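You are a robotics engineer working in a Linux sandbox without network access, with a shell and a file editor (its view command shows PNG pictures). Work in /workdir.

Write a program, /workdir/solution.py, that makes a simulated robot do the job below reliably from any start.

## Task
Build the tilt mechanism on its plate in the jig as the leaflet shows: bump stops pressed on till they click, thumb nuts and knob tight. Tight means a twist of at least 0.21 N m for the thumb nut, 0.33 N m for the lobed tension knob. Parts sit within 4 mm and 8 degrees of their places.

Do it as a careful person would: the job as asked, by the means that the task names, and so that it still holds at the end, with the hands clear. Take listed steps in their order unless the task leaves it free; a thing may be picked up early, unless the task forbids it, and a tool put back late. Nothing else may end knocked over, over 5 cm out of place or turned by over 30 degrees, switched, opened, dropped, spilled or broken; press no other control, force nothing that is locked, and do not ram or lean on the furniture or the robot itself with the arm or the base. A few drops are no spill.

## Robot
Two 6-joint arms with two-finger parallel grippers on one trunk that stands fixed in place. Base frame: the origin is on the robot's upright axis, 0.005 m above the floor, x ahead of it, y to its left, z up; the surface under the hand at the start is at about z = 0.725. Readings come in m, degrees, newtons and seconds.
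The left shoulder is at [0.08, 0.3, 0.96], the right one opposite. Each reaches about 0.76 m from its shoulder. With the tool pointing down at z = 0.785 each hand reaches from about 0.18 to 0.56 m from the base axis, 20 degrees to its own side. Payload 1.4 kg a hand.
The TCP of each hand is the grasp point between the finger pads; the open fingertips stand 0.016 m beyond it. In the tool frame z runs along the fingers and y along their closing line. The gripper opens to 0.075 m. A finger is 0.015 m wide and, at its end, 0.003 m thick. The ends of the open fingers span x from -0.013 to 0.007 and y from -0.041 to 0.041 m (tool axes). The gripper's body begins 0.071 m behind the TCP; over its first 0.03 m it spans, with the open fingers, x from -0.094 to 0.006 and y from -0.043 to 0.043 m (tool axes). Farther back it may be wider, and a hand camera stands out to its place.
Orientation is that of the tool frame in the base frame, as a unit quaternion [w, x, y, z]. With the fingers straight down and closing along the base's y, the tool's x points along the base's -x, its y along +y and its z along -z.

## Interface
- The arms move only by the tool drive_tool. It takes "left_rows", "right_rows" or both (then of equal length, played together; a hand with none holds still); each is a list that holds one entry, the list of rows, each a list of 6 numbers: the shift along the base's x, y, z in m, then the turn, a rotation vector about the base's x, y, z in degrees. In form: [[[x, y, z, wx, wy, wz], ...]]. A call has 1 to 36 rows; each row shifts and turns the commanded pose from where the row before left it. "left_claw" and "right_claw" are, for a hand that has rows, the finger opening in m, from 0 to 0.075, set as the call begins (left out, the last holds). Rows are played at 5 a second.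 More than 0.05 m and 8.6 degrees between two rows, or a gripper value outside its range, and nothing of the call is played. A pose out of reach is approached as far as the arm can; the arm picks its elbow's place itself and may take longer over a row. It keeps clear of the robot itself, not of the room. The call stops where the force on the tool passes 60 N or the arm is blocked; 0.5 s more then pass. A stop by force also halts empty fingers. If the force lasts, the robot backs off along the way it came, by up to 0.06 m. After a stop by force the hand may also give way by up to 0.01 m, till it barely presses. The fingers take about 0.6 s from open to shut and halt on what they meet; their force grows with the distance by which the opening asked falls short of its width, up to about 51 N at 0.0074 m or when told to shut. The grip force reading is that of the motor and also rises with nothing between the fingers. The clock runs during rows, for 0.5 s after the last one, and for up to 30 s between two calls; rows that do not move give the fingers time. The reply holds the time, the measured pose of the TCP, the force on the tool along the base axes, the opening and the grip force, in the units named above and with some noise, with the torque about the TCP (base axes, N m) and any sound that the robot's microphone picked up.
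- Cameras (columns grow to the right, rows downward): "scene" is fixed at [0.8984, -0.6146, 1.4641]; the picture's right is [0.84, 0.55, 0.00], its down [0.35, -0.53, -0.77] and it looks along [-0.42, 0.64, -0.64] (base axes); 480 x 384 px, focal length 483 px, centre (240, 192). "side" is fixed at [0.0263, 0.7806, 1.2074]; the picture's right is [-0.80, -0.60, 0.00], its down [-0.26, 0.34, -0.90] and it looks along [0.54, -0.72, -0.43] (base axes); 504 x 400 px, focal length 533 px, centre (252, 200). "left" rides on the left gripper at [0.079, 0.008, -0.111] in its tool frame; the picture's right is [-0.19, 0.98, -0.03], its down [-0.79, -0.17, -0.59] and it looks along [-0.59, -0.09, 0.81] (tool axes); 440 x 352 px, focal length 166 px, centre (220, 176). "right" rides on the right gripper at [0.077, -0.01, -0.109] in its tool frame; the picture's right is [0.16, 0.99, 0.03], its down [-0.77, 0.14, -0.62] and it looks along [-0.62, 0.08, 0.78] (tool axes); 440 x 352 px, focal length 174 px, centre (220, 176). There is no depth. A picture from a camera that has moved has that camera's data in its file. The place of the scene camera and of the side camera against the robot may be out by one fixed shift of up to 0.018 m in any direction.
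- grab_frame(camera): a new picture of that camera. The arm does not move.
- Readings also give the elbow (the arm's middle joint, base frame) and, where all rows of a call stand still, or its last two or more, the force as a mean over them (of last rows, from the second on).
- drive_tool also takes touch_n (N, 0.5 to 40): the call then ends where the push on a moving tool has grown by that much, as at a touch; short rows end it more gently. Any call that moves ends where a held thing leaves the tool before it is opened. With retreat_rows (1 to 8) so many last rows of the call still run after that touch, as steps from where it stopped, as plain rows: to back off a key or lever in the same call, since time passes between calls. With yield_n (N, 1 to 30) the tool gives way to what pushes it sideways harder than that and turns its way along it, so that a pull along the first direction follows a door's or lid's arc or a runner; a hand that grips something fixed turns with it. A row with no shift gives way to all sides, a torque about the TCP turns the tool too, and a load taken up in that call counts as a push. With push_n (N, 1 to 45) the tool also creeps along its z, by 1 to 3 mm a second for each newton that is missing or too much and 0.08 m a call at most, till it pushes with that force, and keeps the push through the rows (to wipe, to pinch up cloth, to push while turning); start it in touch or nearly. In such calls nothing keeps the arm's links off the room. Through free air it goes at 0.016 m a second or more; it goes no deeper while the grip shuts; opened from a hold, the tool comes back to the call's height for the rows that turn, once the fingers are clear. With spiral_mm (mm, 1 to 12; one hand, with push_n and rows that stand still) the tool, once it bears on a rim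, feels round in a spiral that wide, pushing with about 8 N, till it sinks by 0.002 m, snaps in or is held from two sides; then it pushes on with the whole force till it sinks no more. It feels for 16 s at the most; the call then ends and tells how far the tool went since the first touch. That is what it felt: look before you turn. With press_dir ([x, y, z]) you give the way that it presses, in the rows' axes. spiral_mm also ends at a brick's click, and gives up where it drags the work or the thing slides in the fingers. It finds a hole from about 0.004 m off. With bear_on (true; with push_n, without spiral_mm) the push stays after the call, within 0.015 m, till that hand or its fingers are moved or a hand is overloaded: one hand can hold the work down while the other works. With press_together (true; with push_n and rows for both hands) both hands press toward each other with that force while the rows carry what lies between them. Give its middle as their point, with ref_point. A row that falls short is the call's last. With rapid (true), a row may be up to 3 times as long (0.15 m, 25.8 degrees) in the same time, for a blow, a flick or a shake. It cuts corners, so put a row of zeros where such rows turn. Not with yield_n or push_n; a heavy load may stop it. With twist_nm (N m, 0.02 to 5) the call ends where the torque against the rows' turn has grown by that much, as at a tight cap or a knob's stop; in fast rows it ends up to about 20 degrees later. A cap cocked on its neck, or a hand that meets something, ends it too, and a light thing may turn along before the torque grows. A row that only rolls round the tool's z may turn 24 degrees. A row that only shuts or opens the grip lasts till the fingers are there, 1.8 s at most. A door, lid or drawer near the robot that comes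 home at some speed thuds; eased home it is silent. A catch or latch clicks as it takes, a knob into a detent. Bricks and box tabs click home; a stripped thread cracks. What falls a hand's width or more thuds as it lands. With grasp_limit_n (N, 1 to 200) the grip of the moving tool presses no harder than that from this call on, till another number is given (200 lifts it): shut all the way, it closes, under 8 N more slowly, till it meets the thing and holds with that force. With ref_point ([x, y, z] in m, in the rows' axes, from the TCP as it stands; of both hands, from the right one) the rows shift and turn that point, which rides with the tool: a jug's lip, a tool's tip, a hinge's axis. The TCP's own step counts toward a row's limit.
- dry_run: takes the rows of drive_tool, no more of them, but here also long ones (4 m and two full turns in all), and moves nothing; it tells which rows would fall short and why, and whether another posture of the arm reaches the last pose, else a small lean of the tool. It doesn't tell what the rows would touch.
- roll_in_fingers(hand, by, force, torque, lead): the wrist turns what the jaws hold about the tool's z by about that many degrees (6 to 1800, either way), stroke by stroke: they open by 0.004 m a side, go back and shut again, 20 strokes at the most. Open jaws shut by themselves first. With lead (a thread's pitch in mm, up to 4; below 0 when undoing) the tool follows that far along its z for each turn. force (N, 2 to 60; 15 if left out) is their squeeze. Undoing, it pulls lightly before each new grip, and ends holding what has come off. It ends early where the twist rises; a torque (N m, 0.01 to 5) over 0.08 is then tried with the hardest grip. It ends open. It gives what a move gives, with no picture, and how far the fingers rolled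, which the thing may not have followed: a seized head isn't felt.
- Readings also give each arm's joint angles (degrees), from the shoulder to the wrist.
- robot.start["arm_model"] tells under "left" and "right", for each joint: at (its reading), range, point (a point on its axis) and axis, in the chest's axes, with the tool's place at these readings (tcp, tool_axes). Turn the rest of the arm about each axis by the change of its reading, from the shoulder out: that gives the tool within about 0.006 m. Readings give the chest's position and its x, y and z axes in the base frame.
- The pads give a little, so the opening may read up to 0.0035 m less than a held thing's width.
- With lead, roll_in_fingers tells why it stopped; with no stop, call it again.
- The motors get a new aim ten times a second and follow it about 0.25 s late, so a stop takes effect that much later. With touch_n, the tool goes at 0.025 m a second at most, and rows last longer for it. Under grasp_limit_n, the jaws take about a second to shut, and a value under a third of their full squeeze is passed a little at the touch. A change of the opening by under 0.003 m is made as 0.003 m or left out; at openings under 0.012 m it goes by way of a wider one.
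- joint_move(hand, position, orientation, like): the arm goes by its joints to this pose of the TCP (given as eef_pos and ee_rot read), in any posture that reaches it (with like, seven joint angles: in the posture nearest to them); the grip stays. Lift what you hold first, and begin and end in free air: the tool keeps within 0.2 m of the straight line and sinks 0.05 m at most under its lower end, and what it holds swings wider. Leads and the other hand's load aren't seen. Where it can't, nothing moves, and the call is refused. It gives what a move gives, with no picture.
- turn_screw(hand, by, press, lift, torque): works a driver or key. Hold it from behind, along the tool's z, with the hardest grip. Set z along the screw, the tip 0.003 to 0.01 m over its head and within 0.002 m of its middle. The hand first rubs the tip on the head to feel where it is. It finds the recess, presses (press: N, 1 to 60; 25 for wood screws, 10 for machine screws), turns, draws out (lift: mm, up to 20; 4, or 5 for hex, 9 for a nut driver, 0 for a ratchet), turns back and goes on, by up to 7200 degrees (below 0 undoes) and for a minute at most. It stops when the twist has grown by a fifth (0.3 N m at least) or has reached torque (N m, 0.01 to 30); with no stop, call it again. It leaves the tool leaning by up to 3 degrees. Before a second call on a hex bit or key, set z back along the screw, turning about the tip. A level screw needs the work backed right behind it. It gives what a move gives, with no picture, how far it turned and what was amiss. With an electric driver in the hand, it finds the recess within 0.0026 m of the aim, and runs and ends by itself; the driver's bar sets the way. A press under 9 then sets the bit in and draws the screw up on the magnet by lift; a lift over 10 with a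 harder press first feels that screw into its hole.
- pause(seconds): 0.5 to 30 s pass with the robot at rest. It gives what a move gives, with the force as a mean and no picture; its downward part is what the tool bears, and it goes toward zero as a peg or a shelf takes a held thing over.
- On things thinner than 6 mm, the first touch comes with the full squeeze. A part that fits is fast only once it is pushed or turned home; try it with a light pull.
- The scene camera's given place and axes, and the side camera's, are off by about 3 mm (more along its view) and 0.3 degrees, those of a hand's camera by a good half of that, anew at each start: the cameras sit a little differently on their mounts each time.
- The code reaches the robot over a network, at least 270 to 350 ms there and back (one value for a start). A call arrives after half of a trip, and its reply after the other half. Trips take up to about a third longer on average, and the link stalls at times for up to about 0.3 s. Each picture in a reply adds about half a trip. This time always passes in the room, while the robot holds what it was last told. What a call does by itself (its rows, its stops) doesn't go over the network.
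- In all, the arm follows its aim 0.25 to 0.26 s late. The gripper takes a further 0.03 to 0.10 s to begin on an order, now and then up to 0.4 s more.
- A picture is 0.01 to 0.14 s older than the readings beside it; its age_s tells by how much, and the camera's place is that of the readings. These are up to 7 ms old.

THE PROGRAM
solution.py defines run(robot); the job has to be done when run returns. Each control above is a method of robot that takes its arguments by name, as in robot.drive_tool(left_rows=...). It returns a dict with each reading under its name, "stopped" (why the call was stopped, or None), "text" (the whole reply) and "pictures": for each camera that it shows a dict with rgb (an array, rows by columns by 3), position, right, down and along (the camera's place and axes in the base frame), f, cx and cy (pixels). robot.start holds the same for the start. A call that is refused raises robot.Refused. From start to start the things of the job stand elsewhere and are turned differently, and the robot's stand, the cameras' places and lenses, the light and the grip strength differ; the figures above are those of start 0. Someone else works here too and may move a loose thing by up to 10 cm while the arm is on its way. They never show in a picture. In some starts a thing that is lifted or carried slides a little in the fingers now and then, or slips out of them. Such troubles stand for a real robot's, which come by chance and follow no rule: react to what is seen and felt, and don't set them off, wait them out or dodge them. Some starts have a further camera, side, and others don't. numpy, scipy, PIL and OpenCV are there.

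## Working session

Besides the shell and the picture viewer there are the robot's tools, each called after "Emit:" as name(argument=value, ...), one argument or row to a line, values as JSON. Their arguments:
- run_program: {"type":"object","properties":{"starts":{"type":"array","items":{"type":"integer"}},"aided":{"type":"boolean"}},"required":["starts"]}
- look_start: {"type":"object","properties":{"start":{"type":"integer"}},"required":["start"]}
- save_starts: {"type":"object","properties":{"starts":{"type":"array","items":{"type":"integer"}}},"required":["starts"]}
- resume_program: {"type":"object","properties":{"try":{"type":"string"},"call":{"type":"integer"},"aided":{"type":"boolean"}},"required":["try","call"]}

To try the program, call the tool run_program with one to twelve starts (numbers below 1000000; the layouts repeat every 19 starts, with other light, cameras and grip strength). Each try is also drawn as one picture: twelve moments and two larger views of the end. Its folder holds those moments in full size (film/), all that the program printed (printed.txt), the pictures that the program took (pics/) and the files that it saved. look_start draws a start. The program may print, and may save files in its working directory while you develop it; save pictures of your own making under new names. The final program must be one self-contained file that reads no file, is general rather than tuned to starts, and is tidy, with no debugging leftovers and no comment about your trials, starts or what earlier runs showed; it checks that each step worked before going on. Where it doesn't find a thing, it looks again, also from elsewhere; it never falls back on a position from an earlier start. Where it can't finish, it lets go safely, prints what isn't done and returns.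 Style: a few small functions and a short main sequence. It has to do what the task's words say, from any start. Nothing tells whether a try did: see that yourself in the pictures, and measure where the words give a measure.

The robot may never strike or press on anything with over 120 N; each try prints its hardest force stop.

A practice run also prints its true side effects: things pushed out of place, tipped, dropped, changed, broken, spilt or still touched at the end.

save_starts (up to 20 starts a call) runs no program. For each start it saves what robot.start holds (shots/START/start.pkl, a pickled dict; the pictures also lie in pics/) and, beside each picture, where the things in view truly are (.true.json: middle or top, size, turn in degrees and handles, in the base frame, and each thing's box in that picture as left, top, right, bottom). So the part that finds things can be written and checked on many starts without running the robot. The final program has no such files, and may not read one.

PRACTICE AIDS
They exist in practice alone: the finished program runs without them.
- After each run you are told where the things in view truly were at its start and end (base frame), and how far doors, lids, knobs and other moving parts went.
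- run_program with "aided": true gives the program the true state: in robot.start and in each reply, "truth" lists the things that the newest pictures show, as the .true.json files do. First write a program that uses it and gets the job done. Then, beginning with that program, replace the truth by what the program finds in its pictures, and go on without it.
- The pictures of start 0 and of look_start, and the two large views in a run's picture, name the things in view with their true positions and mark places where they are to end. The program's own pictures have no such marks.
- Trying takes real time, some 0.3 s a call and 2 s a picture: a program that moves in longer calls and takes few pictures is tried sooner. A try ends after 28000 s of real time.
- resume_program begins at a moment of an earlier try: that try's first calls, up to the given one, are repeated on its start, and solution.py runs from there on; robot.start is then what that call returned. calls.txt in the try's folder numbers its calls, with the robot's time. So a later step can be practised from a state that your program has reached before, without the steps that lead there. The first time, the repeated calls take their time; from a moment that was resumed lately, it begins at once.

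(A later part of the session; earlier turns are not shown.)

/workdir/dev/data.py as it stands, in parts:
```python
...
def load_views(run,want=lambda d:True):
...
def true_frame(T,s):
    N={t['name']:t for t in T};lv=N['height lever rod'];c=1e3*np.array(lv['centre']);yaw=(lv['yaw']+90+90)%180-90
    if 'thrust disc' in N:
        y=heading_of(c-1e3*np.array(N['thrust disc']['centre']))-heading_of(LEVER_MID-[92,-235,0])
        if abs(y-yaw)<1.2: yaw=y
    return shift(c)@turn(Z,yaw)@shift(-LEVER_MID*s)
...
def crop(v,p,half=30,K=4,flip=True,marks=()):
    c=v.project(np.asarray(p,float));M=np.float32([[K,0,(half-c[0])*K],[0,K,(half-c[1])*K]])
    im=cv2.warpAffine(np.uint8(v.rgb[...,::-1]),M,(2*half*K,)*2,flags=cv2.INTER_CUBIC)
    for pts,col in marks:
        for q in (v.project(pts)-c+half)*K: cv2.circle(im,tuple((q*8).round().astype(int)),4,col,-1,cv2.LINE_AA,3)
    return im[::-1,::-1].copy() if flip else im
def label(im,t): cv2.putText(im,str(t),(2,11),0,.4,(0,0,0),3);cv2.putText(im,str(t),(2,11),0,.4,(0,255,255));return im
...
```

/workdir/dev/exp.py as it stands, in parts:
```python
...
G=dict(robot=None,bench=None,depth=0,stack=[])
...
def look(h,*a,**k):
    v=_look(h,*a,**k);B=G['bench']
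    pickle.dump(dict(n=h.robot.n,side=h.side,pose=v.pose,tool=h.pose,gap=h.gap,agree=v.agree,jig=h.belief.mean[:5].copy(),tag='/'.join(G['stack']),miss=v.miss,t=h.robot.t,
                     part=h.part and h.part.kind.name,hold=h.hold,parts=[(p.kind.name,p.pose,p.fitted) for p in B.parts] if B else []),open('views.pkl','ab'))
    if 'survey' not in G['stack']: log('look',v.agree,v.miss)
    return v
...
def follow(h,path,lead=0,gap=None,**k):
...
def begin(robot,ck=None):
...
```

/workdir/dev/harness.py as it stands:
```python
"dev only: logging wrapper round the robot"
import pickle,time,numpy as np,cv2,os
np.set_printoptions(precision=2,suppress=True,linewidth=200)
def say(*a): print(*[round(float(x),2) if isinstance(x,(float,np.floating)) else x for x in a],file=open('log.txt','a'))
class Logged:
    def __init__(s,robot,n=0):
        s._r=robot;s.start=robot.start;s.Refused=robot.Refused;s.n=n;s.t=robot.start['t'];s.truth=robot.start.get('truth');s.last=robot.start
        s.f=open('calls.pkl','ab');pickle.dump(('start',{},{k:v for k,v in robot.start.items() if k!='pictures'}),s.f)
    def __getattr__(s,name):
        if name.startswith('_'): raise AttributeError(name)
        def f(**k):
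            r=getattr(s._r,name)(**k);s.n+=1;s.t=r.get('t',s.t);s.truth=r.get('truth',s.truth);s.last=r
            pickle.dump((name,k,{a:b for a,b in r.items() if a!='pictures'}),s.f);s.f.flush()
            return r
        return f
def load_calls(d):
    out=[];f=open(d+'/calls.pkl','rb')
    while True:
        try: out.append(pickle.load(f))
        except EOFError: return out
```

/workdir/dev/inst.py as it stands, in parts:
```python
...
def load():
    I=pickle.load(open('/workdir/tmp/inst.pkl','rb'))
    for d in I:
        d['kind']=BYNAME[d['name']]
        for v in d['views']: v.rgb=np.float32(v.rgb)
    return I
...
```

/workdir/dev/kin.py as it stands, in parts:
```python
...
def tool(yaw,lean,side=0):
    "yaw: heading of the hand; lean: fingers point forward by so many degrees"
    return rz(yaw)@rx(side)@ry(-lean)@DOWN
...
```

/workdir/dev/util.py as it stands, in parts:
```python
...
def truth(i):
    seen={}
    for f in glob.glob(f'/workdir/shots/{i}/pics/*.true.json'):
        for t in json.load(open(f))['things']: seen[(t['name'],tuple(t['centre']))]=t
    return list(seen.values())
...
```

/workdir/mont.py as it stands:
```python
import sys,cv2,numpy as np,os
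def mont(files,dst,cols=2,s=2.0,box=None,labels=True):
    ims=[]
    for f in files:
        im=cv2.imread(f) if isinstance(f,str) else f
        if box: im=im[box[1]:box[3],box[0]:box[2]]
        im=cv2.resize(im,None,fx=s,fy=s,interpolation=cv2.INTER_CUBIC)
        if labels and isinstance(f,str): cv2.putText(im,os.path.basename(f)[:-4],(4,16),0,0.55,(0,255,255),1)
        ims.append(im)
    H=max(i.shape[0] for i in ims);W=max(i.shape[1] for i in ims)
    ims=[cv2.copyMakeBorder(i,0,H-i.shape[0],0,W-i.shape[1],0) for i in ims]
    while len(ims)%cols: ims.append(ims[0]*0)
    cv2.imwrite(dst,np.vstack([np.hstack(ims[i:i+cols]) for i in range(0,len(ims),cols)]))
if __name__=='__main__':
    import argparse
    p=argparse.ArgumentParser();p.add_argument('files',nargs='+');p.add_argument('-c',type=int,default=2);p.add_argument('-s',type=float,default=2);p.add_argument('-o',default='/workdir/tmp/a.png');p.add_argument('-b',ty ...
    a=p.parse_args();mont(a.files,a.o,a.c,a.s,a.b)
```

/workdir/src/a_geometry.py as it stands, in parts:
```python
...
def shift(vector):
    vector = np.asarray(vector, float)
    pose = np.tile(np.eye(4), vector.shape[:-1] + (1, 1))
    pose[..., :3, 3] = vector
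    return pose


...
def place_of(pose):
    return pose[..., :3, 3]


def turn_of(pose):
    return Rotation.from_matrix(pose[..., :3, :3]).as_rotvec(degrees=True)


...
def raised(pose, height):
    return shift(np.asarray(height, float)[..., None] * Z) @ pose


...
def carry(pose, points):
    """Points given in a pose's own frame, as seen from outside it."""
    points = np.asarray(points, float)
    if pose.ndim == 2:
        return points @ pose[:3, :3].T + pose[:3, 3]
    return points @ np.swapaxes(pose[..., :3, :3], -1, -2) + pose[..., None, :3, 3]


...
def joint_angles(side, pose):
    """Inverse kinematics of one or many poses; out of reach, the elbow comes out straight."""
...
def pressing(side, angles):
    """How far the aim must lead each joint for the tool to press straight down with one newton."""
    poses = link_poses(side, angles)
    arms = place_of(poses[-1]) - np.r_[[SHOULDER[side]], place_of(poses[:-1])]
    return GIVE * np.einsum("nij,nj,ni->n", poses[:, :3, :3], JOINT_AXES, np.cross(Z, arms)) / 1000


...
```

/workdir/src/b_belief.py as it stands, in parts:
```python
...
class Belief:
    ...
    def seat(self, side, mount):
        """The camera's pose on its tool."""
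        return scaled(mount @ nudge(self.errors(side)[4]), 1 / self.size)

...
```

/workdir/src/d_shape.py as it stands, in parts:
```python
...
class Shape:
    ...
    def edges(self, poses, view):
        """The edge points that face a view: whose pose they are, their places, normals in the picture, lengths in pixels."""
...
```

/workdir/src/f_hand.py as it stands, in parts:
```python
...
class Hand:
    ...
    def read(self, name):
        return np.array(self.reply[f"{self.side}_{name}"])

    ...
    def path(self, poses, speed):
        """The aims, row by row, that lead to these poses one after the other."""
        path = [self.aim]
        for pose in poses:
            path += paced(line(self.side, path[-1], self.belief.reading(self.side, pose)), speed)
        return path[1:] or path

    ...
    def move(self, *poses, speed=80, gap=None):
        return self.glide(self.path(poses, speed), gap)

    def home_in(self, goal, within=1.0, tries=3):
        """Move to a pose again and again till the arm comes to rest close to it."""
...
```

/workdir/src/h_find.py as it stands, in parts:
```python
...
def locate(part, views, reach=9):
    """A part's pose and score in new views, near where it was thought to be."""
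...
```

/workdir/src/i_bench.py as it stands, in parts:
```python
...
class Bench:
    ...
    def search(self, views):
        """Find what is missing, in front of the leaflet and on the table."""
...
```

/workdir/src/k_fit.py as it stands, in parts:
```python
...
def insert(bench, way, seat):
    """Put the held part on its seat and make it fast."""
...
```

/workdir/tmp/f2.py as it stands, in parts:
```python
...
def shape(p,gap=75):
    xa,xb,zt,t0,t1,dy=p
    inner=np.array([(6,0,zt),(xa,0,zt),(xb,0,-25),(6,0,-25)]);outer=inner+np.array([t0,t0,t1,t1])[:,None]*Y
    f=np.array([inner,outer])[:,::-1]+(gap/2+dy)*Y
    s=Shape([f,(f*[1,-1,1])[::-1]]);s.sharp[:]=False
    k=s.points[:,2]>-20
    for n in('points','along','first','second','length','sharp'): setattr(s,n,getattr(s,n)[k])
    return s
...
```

View /workdir/tmp/a.png

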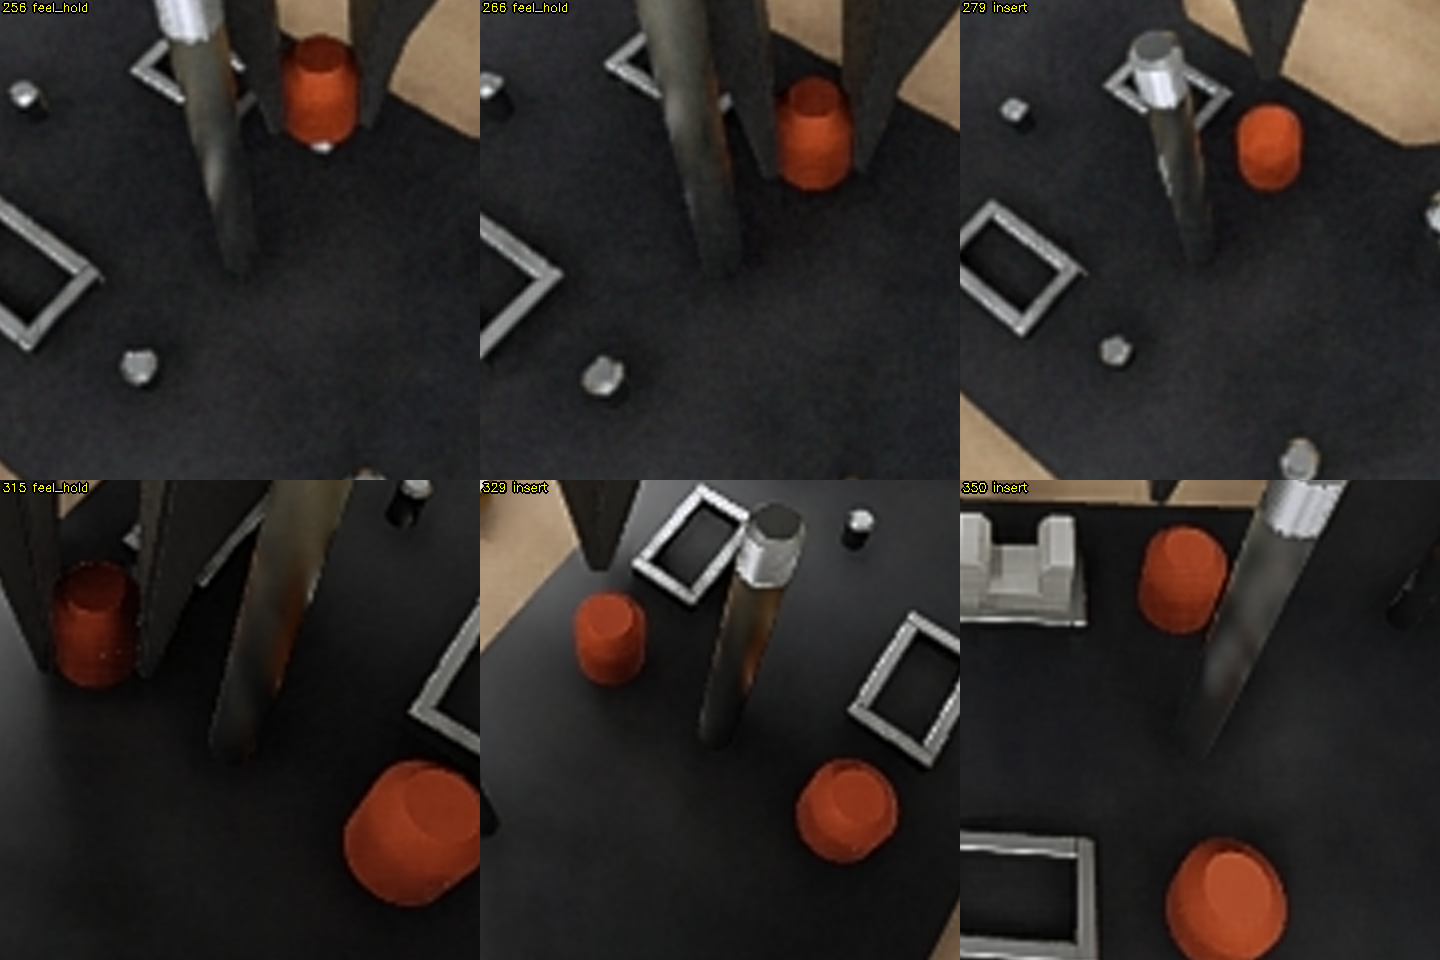

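View /workdir/tmp/b.png

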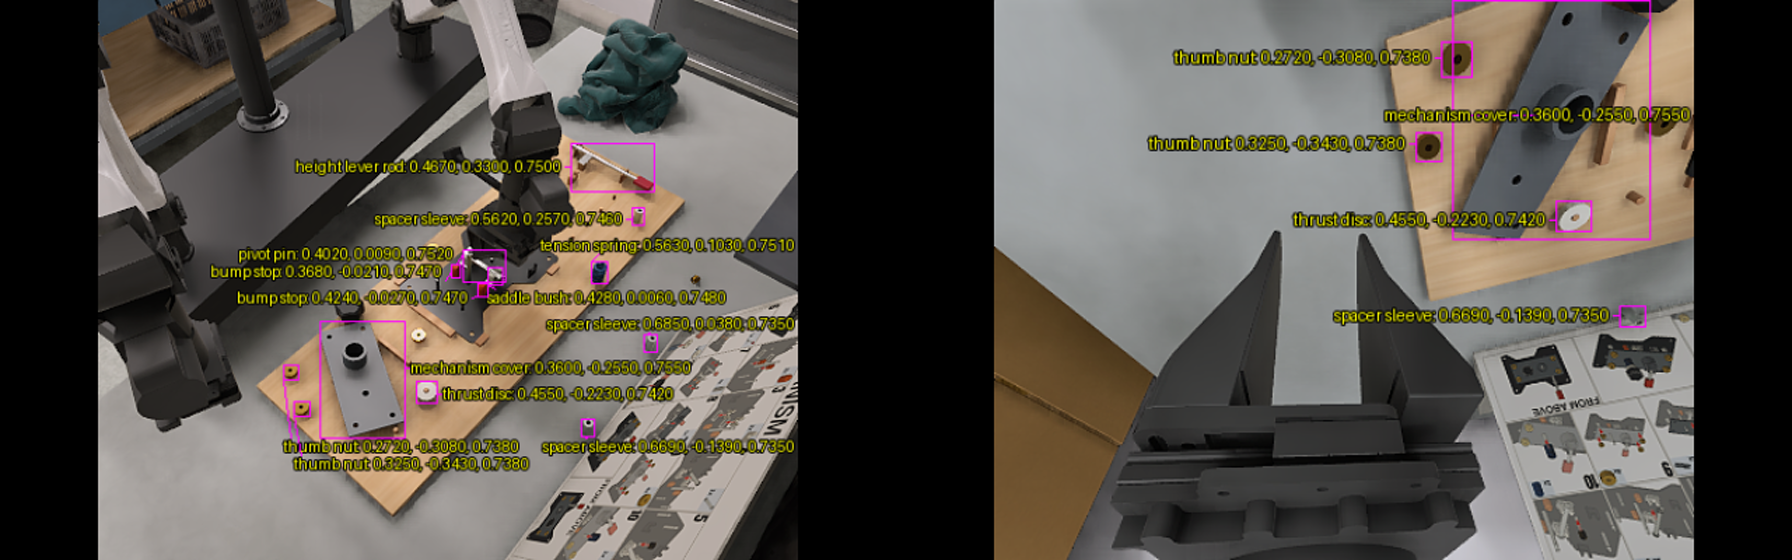

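```bash
cd /workdir && for s in 0 1 10 18 4; do echo "-- $s"; grep -B3 snap runs/011_start$s/log.txt | sed -E 's/ +/ /g' | cut -c1-200; done; W=200 dev/lg 011_start10 268 273; python3 - <<'E'
import sys;sys.path.insert(0,'/workdir/dev')
from data import *
L=load_calls('/workdir/runs/013_start7')
print(np.cumsum(np.array(L[277][1]['left_rows'][0])*[1e3,1e3,1e3,1,1,1],0)[::2].round(1));print(L[277][2]['text'][-300:])
E
```

```text
-- 0
 196 396 l 1r [ 30. -31.6 35.6] err [-0. 0.3 0.3 0.2 0.2 0.2] F [ 9. -6. -1.] gap 14.6 part [ 29.9 -31.6 17.3] t0.3 
 197 398 l 8r [ 30.8 -32.8 29.2] err [ 0.7 -0.8 3.9 -0. -0. 0.1] F [-2. 2. 1.] gap 14.6 part [ 30.8 -32.8 10.9] t0.1 
 198 400 l 4r [ 30.7 -33.6 24. ] err [ 0.7 -1.6 6.7 -0. -0.2 0. ] F [ 8. -6. 2.] gap 14.6 part [ 30.7 -33.6 5.7] t0.2 
 199 403 l 10r [ 30.9 -33.9 20.4] err [ 0.8 -1.9 3. -0.3 0.1 -0.1] F [ 6. -3. 11.] gap 14.6 part [ 30.8 -34.1 2.1] t0.3 {'push_n': 15, 'press_dir': [0, 0, -1]} heard: snap
-- 1
 222 427 r 7r [ 29.2 -33.8 25.7] err [ 0.7 -1.6 1.9 0.3 -0.2 -0.3] F [-2. -0. -0.] gap 14.8 part [ 30.8 -33.5 8.9] t0.4 
 223 429 r 4r [ 30.1 -32.8 22.5] err [ 1.6 -0.7 6.7 0.3 -0.3 -0.3] F [1. 1. 2.] gap 14.8 part [ 31.7 -32.6 5.7] t0.5 
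 224 432 r 10r [ 29.9 -32.5 19.9] err [ 1.4 -0.2 4.1 0.4 -0.4 -0.3] F [-5. -3. 12.] gap 14.8 part [ 31.5 -32.2 3.1] t0.6 {'push_n': 15, 'press_dir': [0, 0, -1]} 
 225 434 r 10r [ 29.7 -32.6 16.7] err [ 1.1 -0.3 0.9 0.3 0.5 -0.1] F [-7. -4. 27.] gap 14.8 part [ 31.1 -32.4 -0.1] t0.5 {'push_n': 30, 'press_dir': [0, 0, -1]} heard: snap
-- 10
 220 437 l 1r [ 30.4 -31.2 35.9] err [ 0.9 0.7 -0.8 0.3 0.2 -0.1] F [-6. 4. 0.] gap 14.2 part [ 30.8 -31.2 16.2] t0.4 
 221 438 l 1r [ 29. -31.8 33.3] err [-0.5 0.1 -3.4 0.1 0.2 0.2] F [ 7. -5. -1.] gap 14.2 part [ 29.4 -31.9 13.6] t0.3 
 222 440 l 7r [ 29.2 -31.4 32.3] err [-0.3 0.4 5.6 0.1 0.2 0.2] F [-2. 0. 2.] gap 14.2 part [ 29.6 -31.5 12.6] t0.3 
 223 448 l 33r [ 30. -32.6 23.4] err [ 0.5 -0.7 -3.3 -0.1 0.1 0.2] F [10. -8. -3.] gap 15.0 part [ 30.5 -32.7 3.7] t0.2 heard: snap
-- 18
 232 468 l 1r [ 28.9 -29.9 31.5] err [-0.8 2.2 -3.9 0.7 0.2 -0.3] F [ 2. -4. 4.] gap 15.0 part [ 29.2 -29.6 13.1] t0.7 
 233 469 l 1r [ 28.7 -29.7 31.5] err [-0.9 2.4 -4. 0.6 0.4 -0.3] F [-2. 1. 3.] gap 15.0 part [ 28.9 -29.4 13. ] t0.8 
 234 472 l 8r [ 28.4 -30.3 30. ] err [-1.3 1.8 4.6 0.4 0.4 -0.2] F [-2. -1. 5.] gap 15.0 part [ 28.6 -30.1 11.6] t0.6 
 235 474 l 3r [ 30. -32.7 23.3] err [ 0.3 -0.7 -2. -0.2 0.3 0. ] F [-0. -0. -0.] gap 15.0 part [ 30.2 -32.7 4.9] t0.4 {'push_n': 8, 'spiral_mm': 4, 'press_dir': [0, 0, -1]} stopped in row 3 (left hand
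-- 4
 290 550 r 7r [ 29.5 -31.7 31. ] err [-0.1 0.3 5.9 -0.1 -0.1 0.1] F [1. 0. 3.] gap 11.8 part [ 30. -31.7 12.9] t0.1 
 291 557 r 33r [ 30.3 -32.2 23.9] err [ 0.7 -0.1 -1.2 0.1 0.2 -0.1] F [3. 2. 0.] gap 14.9 part [ 30.7 -32.1 5.8] t0.2 
 292 559 r 4r [ 30.3 -31.8 22.9] err [ 0.7 0.2 5.9 0.1 0.2 -0. ] F [ 0. -0. 2.] gap 14.9 part [ 30.7 -31.8 4.8] t0.2 
 293 562 r 10r [ 29.9 -31.1 19.8] err [0.2 1. 2.8 0.3 0.4 0.1] F [-1. -1. 14.] gap 14.9 part [ 30.1 -31. 1.7] t0.5 {'push_n': 15, 'press_dir': [0, 0, -1]} heard: snap
 268 539 l 4r [-29.7 252.8 22.2] err [-0.2 0.3 2.3 0.3 0 0.1] F [2 0 4] gap 13.5 
 269 541 l 5r [-29.5 252.9 23.6] err [0.2 0.1 -23.6 -0.2 -0.3 0.2] F [6 -1 -9] gap 13.5 part [-53.5 252.5 7.9] t90.0 
 270 541 look 0 [0 0 0 0 0 -0]
 270 541 < feel_hold (0.24 0.21)
 270 541 > set_aside Way(left c4.5 w14 at[-28 252 20] lean-24 hd1 ->[129 356 1] t6)
 271 542 l 1r [-16.8 250.8 25.9] err [12.7 -2.1 -38.8 -0.2 -3.5 -0.5] F [8 -1 -24] gap 13.8 part [-39.8 250.5 8.6] t86.3 
 272 545 l 29r [-8.8 263.9 84.6] err [-131.4 -103.8 38.3 32.8 71 37.6] F [0 -1 -1] gap 0.0 part [-30.8 262 66.2] t82.5 stopped in row 6 (left hand): the held thing left the tool; the commanded pose is
 273 545 look 0 [-2.05 -0.82 0.13 -0.02 -0.03 0.45]
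 273 545 < feel_hold (-0.15 0.06)
[[   0.     0.     0.     0.    -0.     0. ]
 [ -12.2   17.5  -33.7    3.8    3.2   -0.1]
 [ -20.6   29.8  -58.6    6.9    4.5   -0.2]
 [ -30.    42.8  -82.4    9.9    5.9   -0.4]
 [ -40.4   56.7 -105.1   13.     7.3   -0.6]
 [ -51.8   71.3 -126.7   16.     8.7   -1. ]
 [ -64.2   86.7 -147.1   19.1   10.1   -1.4]
 [ -70.7   94.6 -156.8   20.6   10.8   -1.7]
 [ -70.7   94.6 -156.8   20.6   10.8   -1.7]
 [ -70.7   94.6 -156.8   20.6   10.8   -1.7]
 [ -64.2   86.7 -147.1   19.1   10.1   -1.4]
 [ -51.8   71.3 -126.7   16.     8.7   -1. ]
 [ -40.4   56.7 -105.1   13.     7.3   -0.6]
 [ -30.    42.8  -82.4    9.9    5.9   -0.4]
 [ -20.6   29.8  -58.6    6.9    4.5   -0.2]
 [ -12.2   17.5  -33.7    3.8    3.2   -0.1]
 [   0.    -0.     0.    -0.     0.     0. ]]
width: 0.0749
right_grip_force: 0.1
right_joint angles: [-30.0, 5.9, 0.0, 111.8, 60.8, 91.6, -0.1]
right_elbow: [0.1011, -0.323, 1.2229]
left joints allow a turn about the tool's z of: [40.0, -40.0]
chest position: [0.0001, 0.0, 0.9601]
chest axes: [[1.0, 0.0, 0.0], [0.0, 1.0, 0.0], [0.0, 0.0, 1.0]]
```

```bash
cd /workdir && cat > solution.py <<'E'
import sys;sys.path.insert(0,'/workdir/dev')
from exp import *
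def tr(B,h):
    B.look(h);say([(t['name'],t['centre']) for t in G['robot'].truth if 'stop' in t['name'] or 'jig' in t['name'] or 'plate' in t['name']])
def run(robot):
    B=begin(robot,'013_start7/ck_s0');h=B.hands[0];seat=SEATS[0]
    try:
        tr(B,h);say(G['robot'].truth[:2])
        top=raised(h.pose,0)@shift(carry(inv(h.pose),carry(seat.pose,21*Z))-16.5*Z)
        h.move(raised(top,25),gap=0);h.home_in(raised(top,4));h.go(raised(top,-3),speed=10)
        P=pressing(h.side,joint_angles(h.side,h.aim));last=0
        for f in (5,10,20,30,40,50,60,70,30,0):
            if not h.follow([h.aim]*8,np.outer(np.r_[np.linspace(last,f,5),[f]*3],P)): break
            last=f;say('   asked',f,h.read('ft_torque'))
            if f in(20,50): tr(B,h)
        h.go(raised(top,25));tr(B,h)
    except BaseException: say(traceback.format_exc())
E
```

```text
(no output)
```

Emit:
resume_program(
  try="013_start7",
  call=279,
  aided=true,
)

```text
start 7: the program ran to its end; ended at 628 s after 17 calls; force stops 1, the hardest at 61 N; side effects: none; picture: runs/014_start7/film.png
truly, at the start (base frame, m): saddle bush middle [0.395, -0.236, 0.743], turned 43.0 degrees; saddle bush middle [0.371, -0.007, 0.731], turned -42.0 degrees; pivot pin middle [0.485, 0.171, 0.75], turned -96.0 degrees; height lever rod middle [0.554, 0.218, 0.75], turned -96.0 degrees; spacer sleeve middle [0.65, 0.147, 0.746], turned -159.0 degrees; spacer sleeve middle [0.47, 0.063, 0.746], turned -50.0 degrees; spacer sleeve middle [0.669, -0.139, 0.735], turned -154.0 degrees; spacer sleeve middle [0.685, 0.038, 0.735], turned 178.0 degrees; mechanism cover middle [0.46, -0.37, 0.755], turned -34.0 degrees; tension spring middle [0.655, -0.007, 0.751], turned 105.0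 degrees; thrust disc middle [0.555, -0.336, 0.742], turned -96.0 degrees; bump stop middle [0.389, 0.074, 0.732], turned 177.0 degrees; bump stop middle [0.659, 0.192, 0.74], turned 131.0 degrees; thumb nut middle [0.358, -0.142, 0.727], turned -123.0 degrees; thumb nut middle [0.351, -0.202, 0.727], turned -32.0 degrees; thumb nut middle [0.211, -0.4, 0.727], turned 1.0 degrees
truly, at the end (base frame, m): saddle bush middle [0.298, -0.12, 0.743], turned 42.0 degrees; saddle bush middle [0.337, 0.22, 0.743], turned -32.0 degrees; pivot pin middle [0.398, 0.285, 0.75], turned -97.0 degrees; height lever rod middle [0.467, 0.33, 0.75], turned -97.0 degrees; spacer sleeve middle [0.562, 0.257, 0.746], turned -161.0 degrees; spacer sleeve middle [0.381, 0.178, 0.746], turned -51.0 degrees; spacer sleeve middle [0.669, -0.139, 0.735], turned -154.0 degrees; spacer sleeve middle [0.685, 0.038, 0.735], turned 178.0 degrees; mechanism cover middle [0.36, -0.255, 0.755], turned -36.0 degrees; tension spring middle [0.563, 0.103, 0.751], turned 104.0 degrees; thrust disc middle [0.455, -0.223, 0.742], turned -97.0 degrees; bump stop middle [0.26, 0.108, 0.729], turned -5.0 degrees; bump stop middle [0.424, -0.027, 0.746], turned -146.0 degrees; thumb nut middle [0.272, -0.308, 0.738], turned -101.0 degrees; thumb nut middle [0.325, -0.343, 0.738], turned -4.0 degrees; thumb nut middle [0.31, -0.001, 0.738], turned 119.0 degrees
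```

```bash
cd /workdir; sed -E 's/ +/ /g' runs/014_start7/log.txt | cut -c1-420
```

```text
 280 596 look 163 [ 0. 0.07 0.03 0. -0.02 0.02]
[('bump stop', [0.26, 0.108, 0.729]), ('bump stop', [0.424, -0.027, 0.747])]
[{'name': 'saddle bush', 'centre': [0.298, -0.119, 0.743], 'size': [0.022, 0.011, 0.021], 'yaw': 42.0, 'tilt': 0, 'foot_top_z': [0.732, 0.753]}, {'name': 'saddle bush', 'centre': [0.337, 0.22, 0.743], 'size': [0.022, 0.011, 0.021], 'yaw': -32.0, 'tilt': 0, 'foot_top_z': [0.732, 0.753]}]
 281 599 l glide 7r [ 30.6 -30.7 66.6] err [0.5 1.5 0.1 0. 0. 0.1] F [-11. 6. -0.] gap 0.0 
 282 602 l glide 9r [ 30.1 -32.4 47.6] err [-0. -0.2 2.1 -0. 0.1 -0. ] F [-5. 4. 0.] gap 0.0 
 283 604 l glide 7r [ 29. -32.7 43.9] err [-1.1 -0.6 -1.6 -0. 0.1 -0. ] F [-3. 0. 0.] gap 0.0 
 284 607 l glide 7r [ 30.9 -32.7 47.3] err [ 0.8 -0.5 1.8 -0.2 -0.1 0.1] F [10. -7. -2.] gap 0.0 
 285 609 l go 6r [ 30.2 -32.5 43.5] err [ 0.2 -0.3 5. -0.1 0.1 0.1] F [-2. 1. 1.] gap 0.0 
 286 611 l run 8r [ 30.2 -32. 42.8] err [ 0.1 0.1 4.3 -0.1 -0.2 -0. ] F [0. 0. 7.] gap 0.0 
 asked 5 [ 0.05 -0.01 -0.02]
 287 614 l run 8r [ 30. -31.8 41.7] err [-0.1 0.3 3.2 0.2 -0. -0. ] F [ 0. -0. 11.] gap 0.0 
 asked 10 [ 0.02 -0.05 -0.02]
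 288 616 l run 8r [ 29.8 -31.4 39.9] err [-0.2 0.6 1.4 0.4 0.1 -0. ] F [-0. -1. 19.] gap 0.0 
 asked 20 [ 0.02 -0.06 0. ]
 289 616 look 137 [-0.73 -0.53 3.84 -0.43 -0.25 -0.03]
[('bump stop', [0.26, 0.108, 0.729]), ('bump stop', [0.424, -0.027, 0.747])]
 290 619 l run 8r [ 27.2 -31. 37.6] err [-2.9 2.7 -4.7 0.8 0.4 0. ] F [-1. 1. 28.] gap 0.0 
 asked 30 [-0.03 -0.14 0.06]
 291 622 l run 8r [ 25.4 -29.6 32.7] err [-4.6 3.9 -9.2 1.2 0.8 0. ] F [ 1. -0. 38.] gap 0.0 heard: snap
 asked 40 [-0.05 -0.15 0.04]
 292 624 l run 8r [ 24.9 -29.3 30. ] err [ -5.2 3.9 -11.4 1.6 1. 0. ] F [-6. 3. 47.] gap 0.0 
 asked 50 [-0.16 -0.22 0.03]
 293 624 look 51 [ 5.12 3.04 1.55 -0.11 -0.26 1.16]
[('bump stop', [0.26, 0.108, 0.729]), ('bump stop', [0.424, -0.027, 0.746])]
 294 627 l run 8r [ 31.6 -28.4 49.5] err [-3. -0.5 8. -0.7 0.7 0.1] F [-2. 2. 3.] gap 0.0 stopped in row 7 (left hand): the force on the tool passed its limit at 61 N (the readings are from after the stop); the commanded pose is now the mea
 295 628 l go 1r [ 30.4 -24.8 45. ] err [ 0.3 7.3 -21.5 2.4 -0.6 0.3] F [-7. 6. 0.] gap 0.0 
 296 628 look 137 [-3.82 -3.05 -1.78 0.1 0.03 -1.09]
[('bump stop', [0.26, 0.108, 0.729]), ('bump stop', [0.424, -0.027, 0.746])]
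```

```bash
cd /workdir
cat > tmp/q.py <<'E'
import sys,json;sys.path.insert(0,'/workdir/dev')
from data import *
for i in range(19):
    T=[]
    for f in glob.glob(f'shots/{i}/pics/*.true.json'):
        d=json.load(open(f));d=d if isinstance(d,list) else d.get('things',d)
        for t in d:
            if not any(t['name']==o['name'] and norm(np.subtract(t['centre'],o['centre']))<.004 for o in T): T.append(t)
    try: J=true_frame(T,.96)
    except Exception as e: print(i,'no frame');continue
    o=[]
    for t in T:
        p=carry(inv(J),1e3*np.array(t['centre']))/.96;b=1e3*np.array(t['centre']);n=t['name'].split();n=n[0][0]+n[-1][:4]
        if p[0]>168 or abs(p[1])>388 or 3<t['tilt']%90<87 or (n in('tdisc','ppin') and norm((p-carry(HOMES[BYNAME[t['name']]],BYNAME[t['name']].middle))[:2])>12) or (t['tilt']>3 and n!='bstop'): o.append('%s(%d,%d,%d t%d b%d,%d)'%(n,*p,t['tilt'],*b[:2]))
    print(i,len(T),place_of(J)[:2].round(),round(turn_of(J)[2]),' '.join(o))
E
python3 tmp/q.py
```

```text
0 16 [543.  88.] 4 ppin(-40,294,19 t9 b484,367) tdisc(93,-250,10 t0 b650,-146)
1 16 [535.  10.] 4 ppin(-37,296,19 t9 b481,292) sslee(169,-108,16 t0 b704,-84) tdisc(90,-220,11 t0 b635,-196)
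2 16 [505.  84.] 5 ppin(-41,292,19 t9 b441,360) tdisc(94,-255,10 t0 b617,-153)
3 16 [511.  43.] -2 ppin(-40,293,19 t9 b481,326) sspri(169,320,8 t0 b683,346) tspri(170,-170,20 t0 b670,-126)
4 16 [508.  17.] 0 ppin(-38,293,19 t9 b471,299) tnut(-129,-50,-2 t34 b384,-32)
5 16 [499.  63.] 2 ppin(-41,293,19 t9 b448,343) tdisc(94,-257,11 t0 b600,-180)
6 16 [522.  15.] 3 ppin(-40,294,19 t9 b467,295) tspri(170,66,20 t0 b681,88)
7 16 [ 491. -116.] -6 ppin(-37,297,19 t9 b485,171) sslee(187,-3,3 t0 b669,-139) sslee(184,181,3 t0 b685,38) mcove(-4,-266,24 t6 b460,-370) tdisc(90,-220,11 t0 b555,-336) bstop(-126,186,0 t138 b389,74)
8 16 [496. -59.] -7 ppin(-38,295,19 t9 b494,227) bstop(201,249,-3 t90 b717,155)
9 16 [524. -46.] 4 ppin(-35,297,19 t9 b468,236) sslee(199,-52,-3 t90 b719,-82) tdisc(89,-214,11 t0 b626,-245)
10 16 [551.  28.] 5 sbush(-127,-17,3 t35 b430,0) ppin(-35,297,19 t9 b490,309) tdisc(90,-217,11 t0 b656,-172)
11 16 [508.  79.] 0 sbush(177,212,11 t0 b678,283) ppin(-39,294,19 t9 b470,362) tdisc(93,-246,10 t0 b597,-158)
12 16 [527.  37.] 6 ppin(-35,297,19 t9 b462,317) sslee(184,298,3 t0 b672,341) tdisc(89,-214,11 t0 b635,-159)
13 16 [536. -88.] 1 ppin(-38,295,19 t9 b493,195) sslee(175,15,16 t0 b704,-69) sslee(198,-42,-4 t90 b727,-125)
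14 16 [496. -24.] 6 ppin(-38,295,19 t9 b428,254) sspri(172,294,8 t0 b629,275)
15 16 [518.  31.] 5 ppin(-39,295,19 t9 b455,310)
16 16 [ 509. -106.] 0 sbush(-130,51,-4 t90 b384,-57) ppin(-36,295,19 t9 b474,178) sslee(172,-93,15 t0 b675,-196) sslee(204,18,-4 t90 b705,-88) tdisc(90,-222,11 t0 b596,-320)
17 16 [504. -87.] -3 ppin(-38,295,19 t9 b481,198)
18 16 [490. -51.] -1 sbush(-155,96,0 t90 b342,45) ppin(-40,293,19 t9 b457,231) sslee(193,-54,2 t0 b674,-108) tdisc(93,-250,10 t0 b574,-294)
```

```bash
cd /workdir && cat > tmp/q.py <<'E'
import sys,re,glob,numpy as np,collections
D=collections.defaultdict(list)
for d in sorted(glob.glob('runs/013_*')):
    kind=None;k=0
    for l in open(d+'/log.txt'):
        m=re.search(r'> take .*\) (\w+)\[',l)
        if m: kind=m[1];k=0
        m=re.search(r'< feel_hold \((\S+) (\S+) \[(.*)\]',l)
        if m:
            s=np.array(m[3].split(),float);D[kind,min(k,2)].append([float(m[1]),float(m[2]),*s]);k+=1
            if abs(s[:3]).max()>1.3 or abs(s[3:]).max()>3 or float(m[1])<.2: print(d[5:],l.split()[0],kind,k,m[1],m[2],s)
np.set_printoptions(precision=2,suppress=True,linewidth=200)
for k in sorted(D): a=np.array(D[k]);print(k,len(a),a.mean(0),a.std(0))
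E
python3 tmp/q.py
```

```text
013_start10 84 stop 2 0.54 0.84 [ 0.35 -0.03  2.87  0.02  0.18 -0.02]
013_start10 224 stop 2 -0.00 0.25 [ 0.39 -0.06  1.19  0.03  0.57 -0.01]
013_start10 230 stop 3 -0.02 0.09 [-0.3   0.01 -1.11 -0.   -0.13  0.  ]
013_start10 251 stop 3 0.32 0.38 [ 0.16 -0.02 -2.02 -0.03  0.34 -0.01]
013_start18 256 stop 2 0.17 0.54 [-0.01 -0.05  0.21 -0.02  0.12  0.  ]
013_start18 275 stop 3 0.16 0.46 [-0.23 -0.03 -0.1   0.05 -0.75 -0.  ]
013_start18 292 stop 4 0.16 0.52 [ 0.    0.03 -0.22  0.1   0.28 -0.01]
013_start18 298 stop 5 0.09 0.31 [ 0.08  0.1   0.15  0.12  0.39 -0.01]
013_start21 284 sleeve 3 -0.04 0.25 [-0.52 -0.01 -0.59  0.01 -0.59 -0.  ]
013_start21 306 sleeve 3 -0.09 0.24 [ 1.13 -0.08  0.66  0.13  2.42 -0.01]
013_start21 328 sleeve 3 0.07 0.32 [-0.04 -0.07  0.08 -0.03 -0.2   0.  ]
013_start21 357 sleeve 3 -0.01 0.21 [-0.04  0.02  1.14  0.03 -0.36  0.  ]
013_start25 277 sleeve 3 0.07 0.23 [ 0.15  0.01  0.61  0.01  0.29 -0.  ]
013_start25 295 sleeve 2 0.48 0.60 [0.19 0.13 1.62 0.01 0.49 0.01]
013_start25 307 sleeve 3 0.19 0.39 [ 0.03 -0.08 -0.58  0.08 -0.05  0.  ]
013_start25 357 sleeve 4 0.05 0.30 [ 0.18 -0.11  0.53  0.13  0.32 -0.  ]
013_start25 386 sleeve 3 0.03 0.34 [-0.08  0.    0.28 -0.1  -0.33  0.  ]
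013_start27 182 sleeve 3 0.10 0.22 [-0.41  0.04 -0.47 -0.21 -0.85 -0.01]
013_start27 199 sleeve 2 0.14 0.39 [-0.44 -0.06 -0.5  -0.05 -1.   -0.01]
013_start27 219 sleeve 1 0.40 0.41 [-1.43 -0.07  0.19  0.03  0.75 -0.01]
013_start27 285 sleeve 6 0.09 0.26 [-0.08 -0.02 -0.06  0.02 -0.13 -0.  ]
013_start27 310 sleeve 3 -0.03 0.07 [-0.08  0.    0.46  0.03 -0.39 -0.  ]
013_start3 210 stop 2 0.01 0.42 [ 0.04  0.04  0.46 -0.03 -0.03 -0.  ]
013_start3 217 stop 3 0.14 0.30 [ 0.19 -0.07 -0.41 -0.01  0.86  0.01]
013_start3 355 spring 2 0.03 0.40 [-0.06  0.04 -0.88  0.01  0.05 -0.  ]
013_start3 360 spring 3 0.22 0.22 [-0.14 -0.   -1.46  0.   -0.21 -0.  ]
013_start3 417 sleeve 2 0.47 0.53 [ 0.09 -0.42  1.99  0.46 -0.22  0.04]
013_start3 421 sleeve 3 -0.03 0.21 [-0.05 -0.01 -1.41  0.02  0.14  0.  ]
013_start3 444 sleeve 3 0.09 0.23 [ 0.05 -0.14 -0.92  0.06  0.04  0.01]
013_start3 471 sleeve 3 -0.05 0.22 [-0.01 -0.02  0.73  0.15 -0.14 -0.  ]
013_start3 492 sleeve 3 -0.03 0.21 [-0.1  -0.    0.79 -0.01 -0.43  0.  ]
013_start30 195 sleeve 3 0.17 0.28 [-0.02  0.11  0.92 -0.05 -0.08  0.01]
013_start30 216 sleeve 3 0.06 0.25 [-0.13 -0.01  0.01 -0.05 -0.46 -0.  ]
013_start30 238 sleeve 3 0.08 0.27 [-0.05 -0.01  0.68  0.01 -0.26  0.  ]
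013_start30 265 sleeve 3 0.10 0.33 [-0.05  0.    0.36 -0.04 -0.19  0.  ]
013_start4 222 stop 2 0.06 0.27 [-0.01 -0.02 -0.54 -0.    0.23 -0.  ]
013_start4 236 stop 3 -0.09 0.08 [0.08 0.02 0.09 0.   0.18 0.  ]
013_start4 281 bush 3 0.17 0.20 [ 0.44  0.16  2.43  0.07  0.2  -0.01]
013_start4 339 spring 1 0.19 0.36 [-0.14  0.06 -0.01 -0.03  0.83  0.  ]
013_start4 359 spring 3 0.15 0.48 [ 0.26 -0.04  1.44  0.06 -0.23 -0.01]
013_start4 375 spring 4 0.08 0.33 [-0.24  0.03  0.07  0.01 -1.03  0.  ]
013_start4 393 spring 5 0.12 0.42 [-0.3   0.01 -1.8  -0.   -0.    0.  ]
013_start4 420 spring 1 0.42 0.25 [-0.39  0.02 -0.03 -0.05  3.16  0.03]
013_start4 464 rod 3 0.47 0.36 [-0.67 -0.14 -2.59 -0.1   2.41 -0.16]
013_start4 481 rod 4 0.40 0.40 [-0.11 -0.08 -2.09 -0.06  2.15  0.03]
013_start4 499 rod 5 0.32 0.33 [-0.3   0.36 -1.68 -0.26  1.67  0.35]
013_start4 530 rod 1 0.56 0.47 [ 0.04  0.1   1.91 -0.06 -3.02 -0.13]
013_start4 533 rod 2 0.60 0.52 [ 0.43 -0.16  1.37 -0.08  1.   -0.23]
013_start4 593 rod 5 0.62 0.52 [ 0.19 -0.16 -0.51 -0.11  3.09  0.09]
013_start4 629 sleeve 3 0.03 0.19 [-0.2   0.03 -1.23 -0.01 -0.19 -0.  ]
013_start4 652 sleeve 3 0.06 0.26 [-0.14  0.01 -0.16  0.02 -0.37 -0.  ]
013_start7 136 bush 2 0.36 0.18 [ 0.08 -0.04 -2.41  0.04  0.94 -0.04]
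013_start7 399 bush 3 0.41 0.59 [-0.02 -0.05  1.4   0.01 -0.44 -0.06]
('bush', 0) 23 [ 0.5   0.55 -0.28 -0.03  0.03  0.01  0.05 -0.01] [0.12 0.12 0.37 0.1  0.07 0.07 0.59 0.09]
('bush', 1) 23 [ 0.58  0.67  0.11 -0.   -0.06 -0.02  0.2   0.02] [0.11 0.15 0.28 0.17 0.73 0.13 0.79 0.12]
('bush', 2) 10 [ 0.44  0.51  0.21  0.07  0.25 -0.04  0.37  0.01] [0.11 0.12 0.26 0.12 0.92 0.09 0.63 0.1 ]
('cover', 0) 4 [ 0.77  0.59 -0.25 -0.    0.16 -0.03 -0.02 -0.02] [0.04 0.05 0.24 0.2  0.25 0.13 0.07 0.08]
('cover', 1) 4 [ 0.72  0.56  0.37  0.06  0.2  -0.19 -0.14 -0.02] [0.02 0.02 0.4  0.49 0.44 0.37 0.17 0.09]
('cover', 2) 8 [ 0.7   0.55 -0.32 -0.01 -0.28  0.02  0.32  0.16] [0.04 0.02 0.46 0.24 0.49 0.27 0.54 0.21]
('nut', 0) 28 [ 0.57  0.58 -0.14  0.01 -0.   -0.01  0.52  0.  ] [0.09 0.14 0.52 0.08 0.06 0.04 0.46 0.01]
('nut', 1) 28 [ 0.54  0.59 -0.01  0.02  0.11 -0.01  0.14  0.  ] [0.09 0.14 0.14 0.13 0.42 0.05 0.47 0.02]
('pin', 0) 4 [ 0.4   0.43 -0.11  0.04  0.01 -0.01  0.1  -0.01] [0.02 0.03 0.19 0.07 0.04 0.01 0.18 0.04]
('pin', 1) 4 [ 0.54  0.64  0.27 -0.09 -0.04  0.02 -0.25 -0.18] [0.02 0.08 0.14 0.19 0.54 0.02 0.18 0.34]
('pin', 2) 4 [ 0.38  0.52 -0.21  0.13  0.33 -0.01  0.17  0.21] [0.05 0.06 0.25 0.22 0.58 0.02 0.42 0.36]
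('rod', 0) 4 [ 0.57  0.49  0.08  0.19  0.48 -0.14 -0.66 -0.04] [0.05 0.04 0.29 0.09 0.82 0.13 1.37 0.09]
('rod', 1) 4 [ 0.66  0.61  0.07 -0.05 -0.03 -0.04  0.21 -0.11] [0.04 0.06 0.38 0.25 0.83 0.11 0.54 0.14]
('rod', 2) 9 [ 0.53  0.46 -0.25  0.09 -0.79 -0.19  1.47  0.07] [0.12 0.09 0.25 0.26 1.06 0.2  1.06 0.32]
('sleeve', 0) 28 [ 0.51  0.61 -0.05  0.02  0.04 -0.06  0.08 -0.  ] [0.09 0.13 0.55 0.11 0.06 0.11 0.26 0.01]
('sleeve', 1) 28 [ 0.46  0.57 -0.07 -0.01  0.21 -0.02 -0.07  0.  ] [0.1  0.14 0.25 0.12 0.6  0.14 0.49 0.01]
('sleeve', 2) 30 [ 0.16  0.34 -0.05 -0.02  0.    0.01 -0.13  0.  ] [0.21 0.17 0.28 0.08 0.69 0.08 0.59 0.01]
('spring', 0) 5 [ 0.32  0.35 -0.36 -0.01  0.05 -0.    0.54 -0.  ] [0.09 0.1  0.13 0.06 0.11 0.04 1.41 0.03]
('spring', 1) 5 [ 0.29  0.35 -0.03  0.   -0.26 -0.    0.23  0.  ] [0.15 0.05 0.34 0.03 0.37 0.03 1.01 0.02]
('spring', 2) 6 [ 0.21  0.39 -0.07  0.   -0.23  0.01 -0.39 -0.  ] [0.11 0.1  0.18 0.02 1.11 0.02 0.42 0.  ]
('stop', 0) 27 [ 0.49  0.6  -0.01 -0.01  0.13 -0.01  0.   -0.02] [0.07 0.15 0.39 0.05 0.12 0.04 0.53 0.04]
('stop', 1) 27 [ 0.47  0.62 -0.1  -0.01  0.44 -0.    0.4  -0.02] [0.19 0.19 0.38 0.05 0.67 0.03 0.52 0.03]
('stop', 2) 12 [ 0.24  0.4   0.04 -0.   -0.34  0.03  0.25 -0.  ] [0.19 0.19 0.15 0.06 0.69 0.07 0.42 0.01]
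```

```bash
cd /workdir && cat > tmp/q.py <<'E'
import sys;sys.path.insert(0,'/workdir/dev')
from data import *
ims=[]
for s,ns in((10,(84,224,251)),(18,(256,292)),(3,(210,355,417,421,426)),(27,(199,219,225,243)),(25,(295,)),(7,(136,)),(4,(342,359))):
    for v in load_views(f'runs/013_start{s}',lambda d:d['n'] in ns):
        m=[(BYNAME[v.part].shape.edges((v.tool@v.hold)[None],v)[1],(0,255,0))] if v.part else []
        ims.append(label(crop(v,carry(v.tool,[0,0,14 if v.part else 50]),30,4,marks=m),'%d:%d'%(s,v.n)))
mont(ims,'tmp/a.png',6,1)
E
python3 tmp/q.py; W=140 dev/lg 013_start27 219 286 'look|glide| go ' | head -50
```

```text
 219 448 < feel_hold (0.40 0.41 [-1.43 -0.07 0.19 0.03 0.75 -0.01])
 220 452 > insert Way(left c4.8 w14 at[163 192 29] lean20 hd0 ->[-28 88 4] t0) Seat(spacer sleeve [-28 88 4])
 221 457 > slide_on left Seat(spacer sleeve [-28 88 4]) [-28 88 4] t0.0
 222 457 < feel_hold (0.61 0.68 [-0.48 -0.08 -0.36 0.03 -0.6 0])
 224 462 l land 9r [-27 84.5 75.2] err [3 0 3.2 -0.1 -0.7 0.2] F [1 -2 1] gap 12.1 part [-24.6 88 45.2] t0.7 
 225 465 l press5 11r [-27.7 84.6 74.9] err [2.3 0 2.8 -0.1 -0.6 0.1] F [-6 4 -0] gap 12.1 part [-25.4 88.1 44.8] t0.6 
 229 474 l land 9r [-26.3 82.3 75] err [3.8 -2.1 3 -0.1 -0.9 0.1] F [2 -2 3] gap 12.1 part [-23.8 85.8 45] t0.9 
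 230 477 l press5 11r [-26.6 82.2 75.2] err [3.4 -2.4 3.1 0 -1 0.1] F [2 -2 1] gap 12.1 part [-24.1 85.7 45.2] t1.0 
 235 488 l land 9r [-28.5 83.5 75.3] err [1.5 -1 3.3 -0.1 -0.6 -0.1] F [1 0 2] gap 12.1 part [-26.1 86.9 45.3] t0.6 
 236 491 l press5 11r [-27.5 84.3 75.5] err [2.5 -0.2 3.5 -0.2 -0.7 0.1] F [4 -6 1] gap 12.1 part [-25.1 87.7 45.5] t0.8 
 238 492 < feel_hold (0.63 0.65 [-0.19 -0.09 0.12 0.09 -0.41 -0.03])
 240 498 l land 9r [-28.7 84.2 74.9] err [1.4 -0.3 2.8 -0.2 -0.6 -0.1] F [1 1 1] gap 12.1 part [-26.3 87.6 44.8] t0.6 
 241 501 l press5 11r [-27.7 84.7 75.4] err [2.3 0 3.2 -0.1 -0.6 0.3] F [2 -3 -1] gap 12.1 part [-25.3 88.1 45.3] t0.7 
 246 512 l land 9r [-26.6 84.6 75] err [3.4 0.1 2.9 -0.2 -0.6 0.1] F [-5 3 1] gap 12.1 part [-24.3 88 44.9] t0.7 
 247 515 l press5 11r [-25.9 83.9 75.4] err [4.2 -0.7 3.2 -0.2 -0.6 0.1] F [2 0 0] gap 12.1 part [-23.5 87.3 45.2] t0.7 
 252 526 l land 9r [-28.8 83.7 75] err [1.2 -0.8 2.8 -0.1 -0.4 0.2] F [-6 6 1] gap 12.1 part [-26.6 87.2 44.8] t0.4 
 253 529 l press5 11r [-27.1 82.2 75.4] err [2.9 -2.3 3.2 -0.2 -1 0.1] F [2 -1 2] gap 12.1 part [-24.5 85.6 45.3] t1.0 
 255 530 < feel_hold (0.53 0.58 [-0.03 -0.02 0.03 -0.03 0.04 0.01])
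 257 536 l land 9r [-27.7 83.7 75] err [2.4 -0.7 2.8 -0.1 -0.4 0.1] F [2 -1 2] gap 12.1 part [-25.3 87.2 44.8] t0.4 
 258 539 l press5 11r [-27 81.4 75] err [3 -3.1 2.8 0 -0.8 0.1] F [1 -1 2] gap 12.1 part [-24.5 85 44.9] t0.8 
 263 550 l land 9r [-28.7 83.5 75.3] err [1.4 -1 3.2 0.1 -0.7 -0.2] F [0 -1 2] gap 12.1 part [-26.2 87.1 45.2] t0.7 
 264 553 l press5 11r [-27.7 83.3 75.1] err [2.3 -1.2 3 0 -0.7 0] F [-1 0 1] gap 12.1 part [-25.3 86.9 45] t0.7 
 267 559 l land 9r [-27.3 82.9 75.3] err [2.8 -1.6 3.2 -0.1 -0.5 0.2] F [1 -2 2] gap 12.1 part [-24.9 86.3 45.2] t0.5 
 268 562 l press5 11r [-29.1 82 74.9] err [1 -2.5 2.8 0 -0.4 0.3] F [-1 1 1] gap 12.1 part [-26.8 85.6 44.8] t0.4 
 270 564 < feel_hold (0.59 0.65 [-0.13 -0.04 -0.17 -0.05 0 0.03])
 274 573 l land 9r [-28.8 84.3 75.2] err [1.4 -0.2 3.2 -0.1 -0.4 0.1] F [-1 1 -0] gap 12.1 part [-26.3 87.8 45.2] t0.5 
 275 576 l press5 11r [-28.1 83.6 75] err [2.1 -0.8 3 0.3 -0.4 0.2] F [1 -1 1] gap 12.1 part [-25.7 87.4 45.1] t0.5 
 278 583 l land 9r [-28.7 83.6 75.4] err [1.5 -0.8 3.5 0 -0.4 0.1] F [1 0 2] gap 12.1 part [-26.3 87.2 45.5] t0.4 
 279 586 l press5 11r [-27.8 83 75.6] err [2.4 -1.5 3.7 0 -0.7 0.4] F [3 -4 0] gap 12.1 part [-25.2 86.5 45.7] t0.7 
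 283 594 l land 9r [-29.7 85.9 74] err [1 1.5 2.1 0.1 -0.3 0.1] F [2 -1 1] gap 12.1 part [-27.3 89.5 44.1] t0.3 
 284 598 l land 12r [-29.5 84.6 31.9] err [1.2 0.2 2 0.2 -0.3 0.2] F [1 -2 0] gap 12.1 part [-27.2 88.2 2] t0.3 
 285 598 < feel_hold (0.09 0.26 [-0.08 -0.02 -0.06 0.02 -0.13 0])
 285 598 > let_go left 14
```

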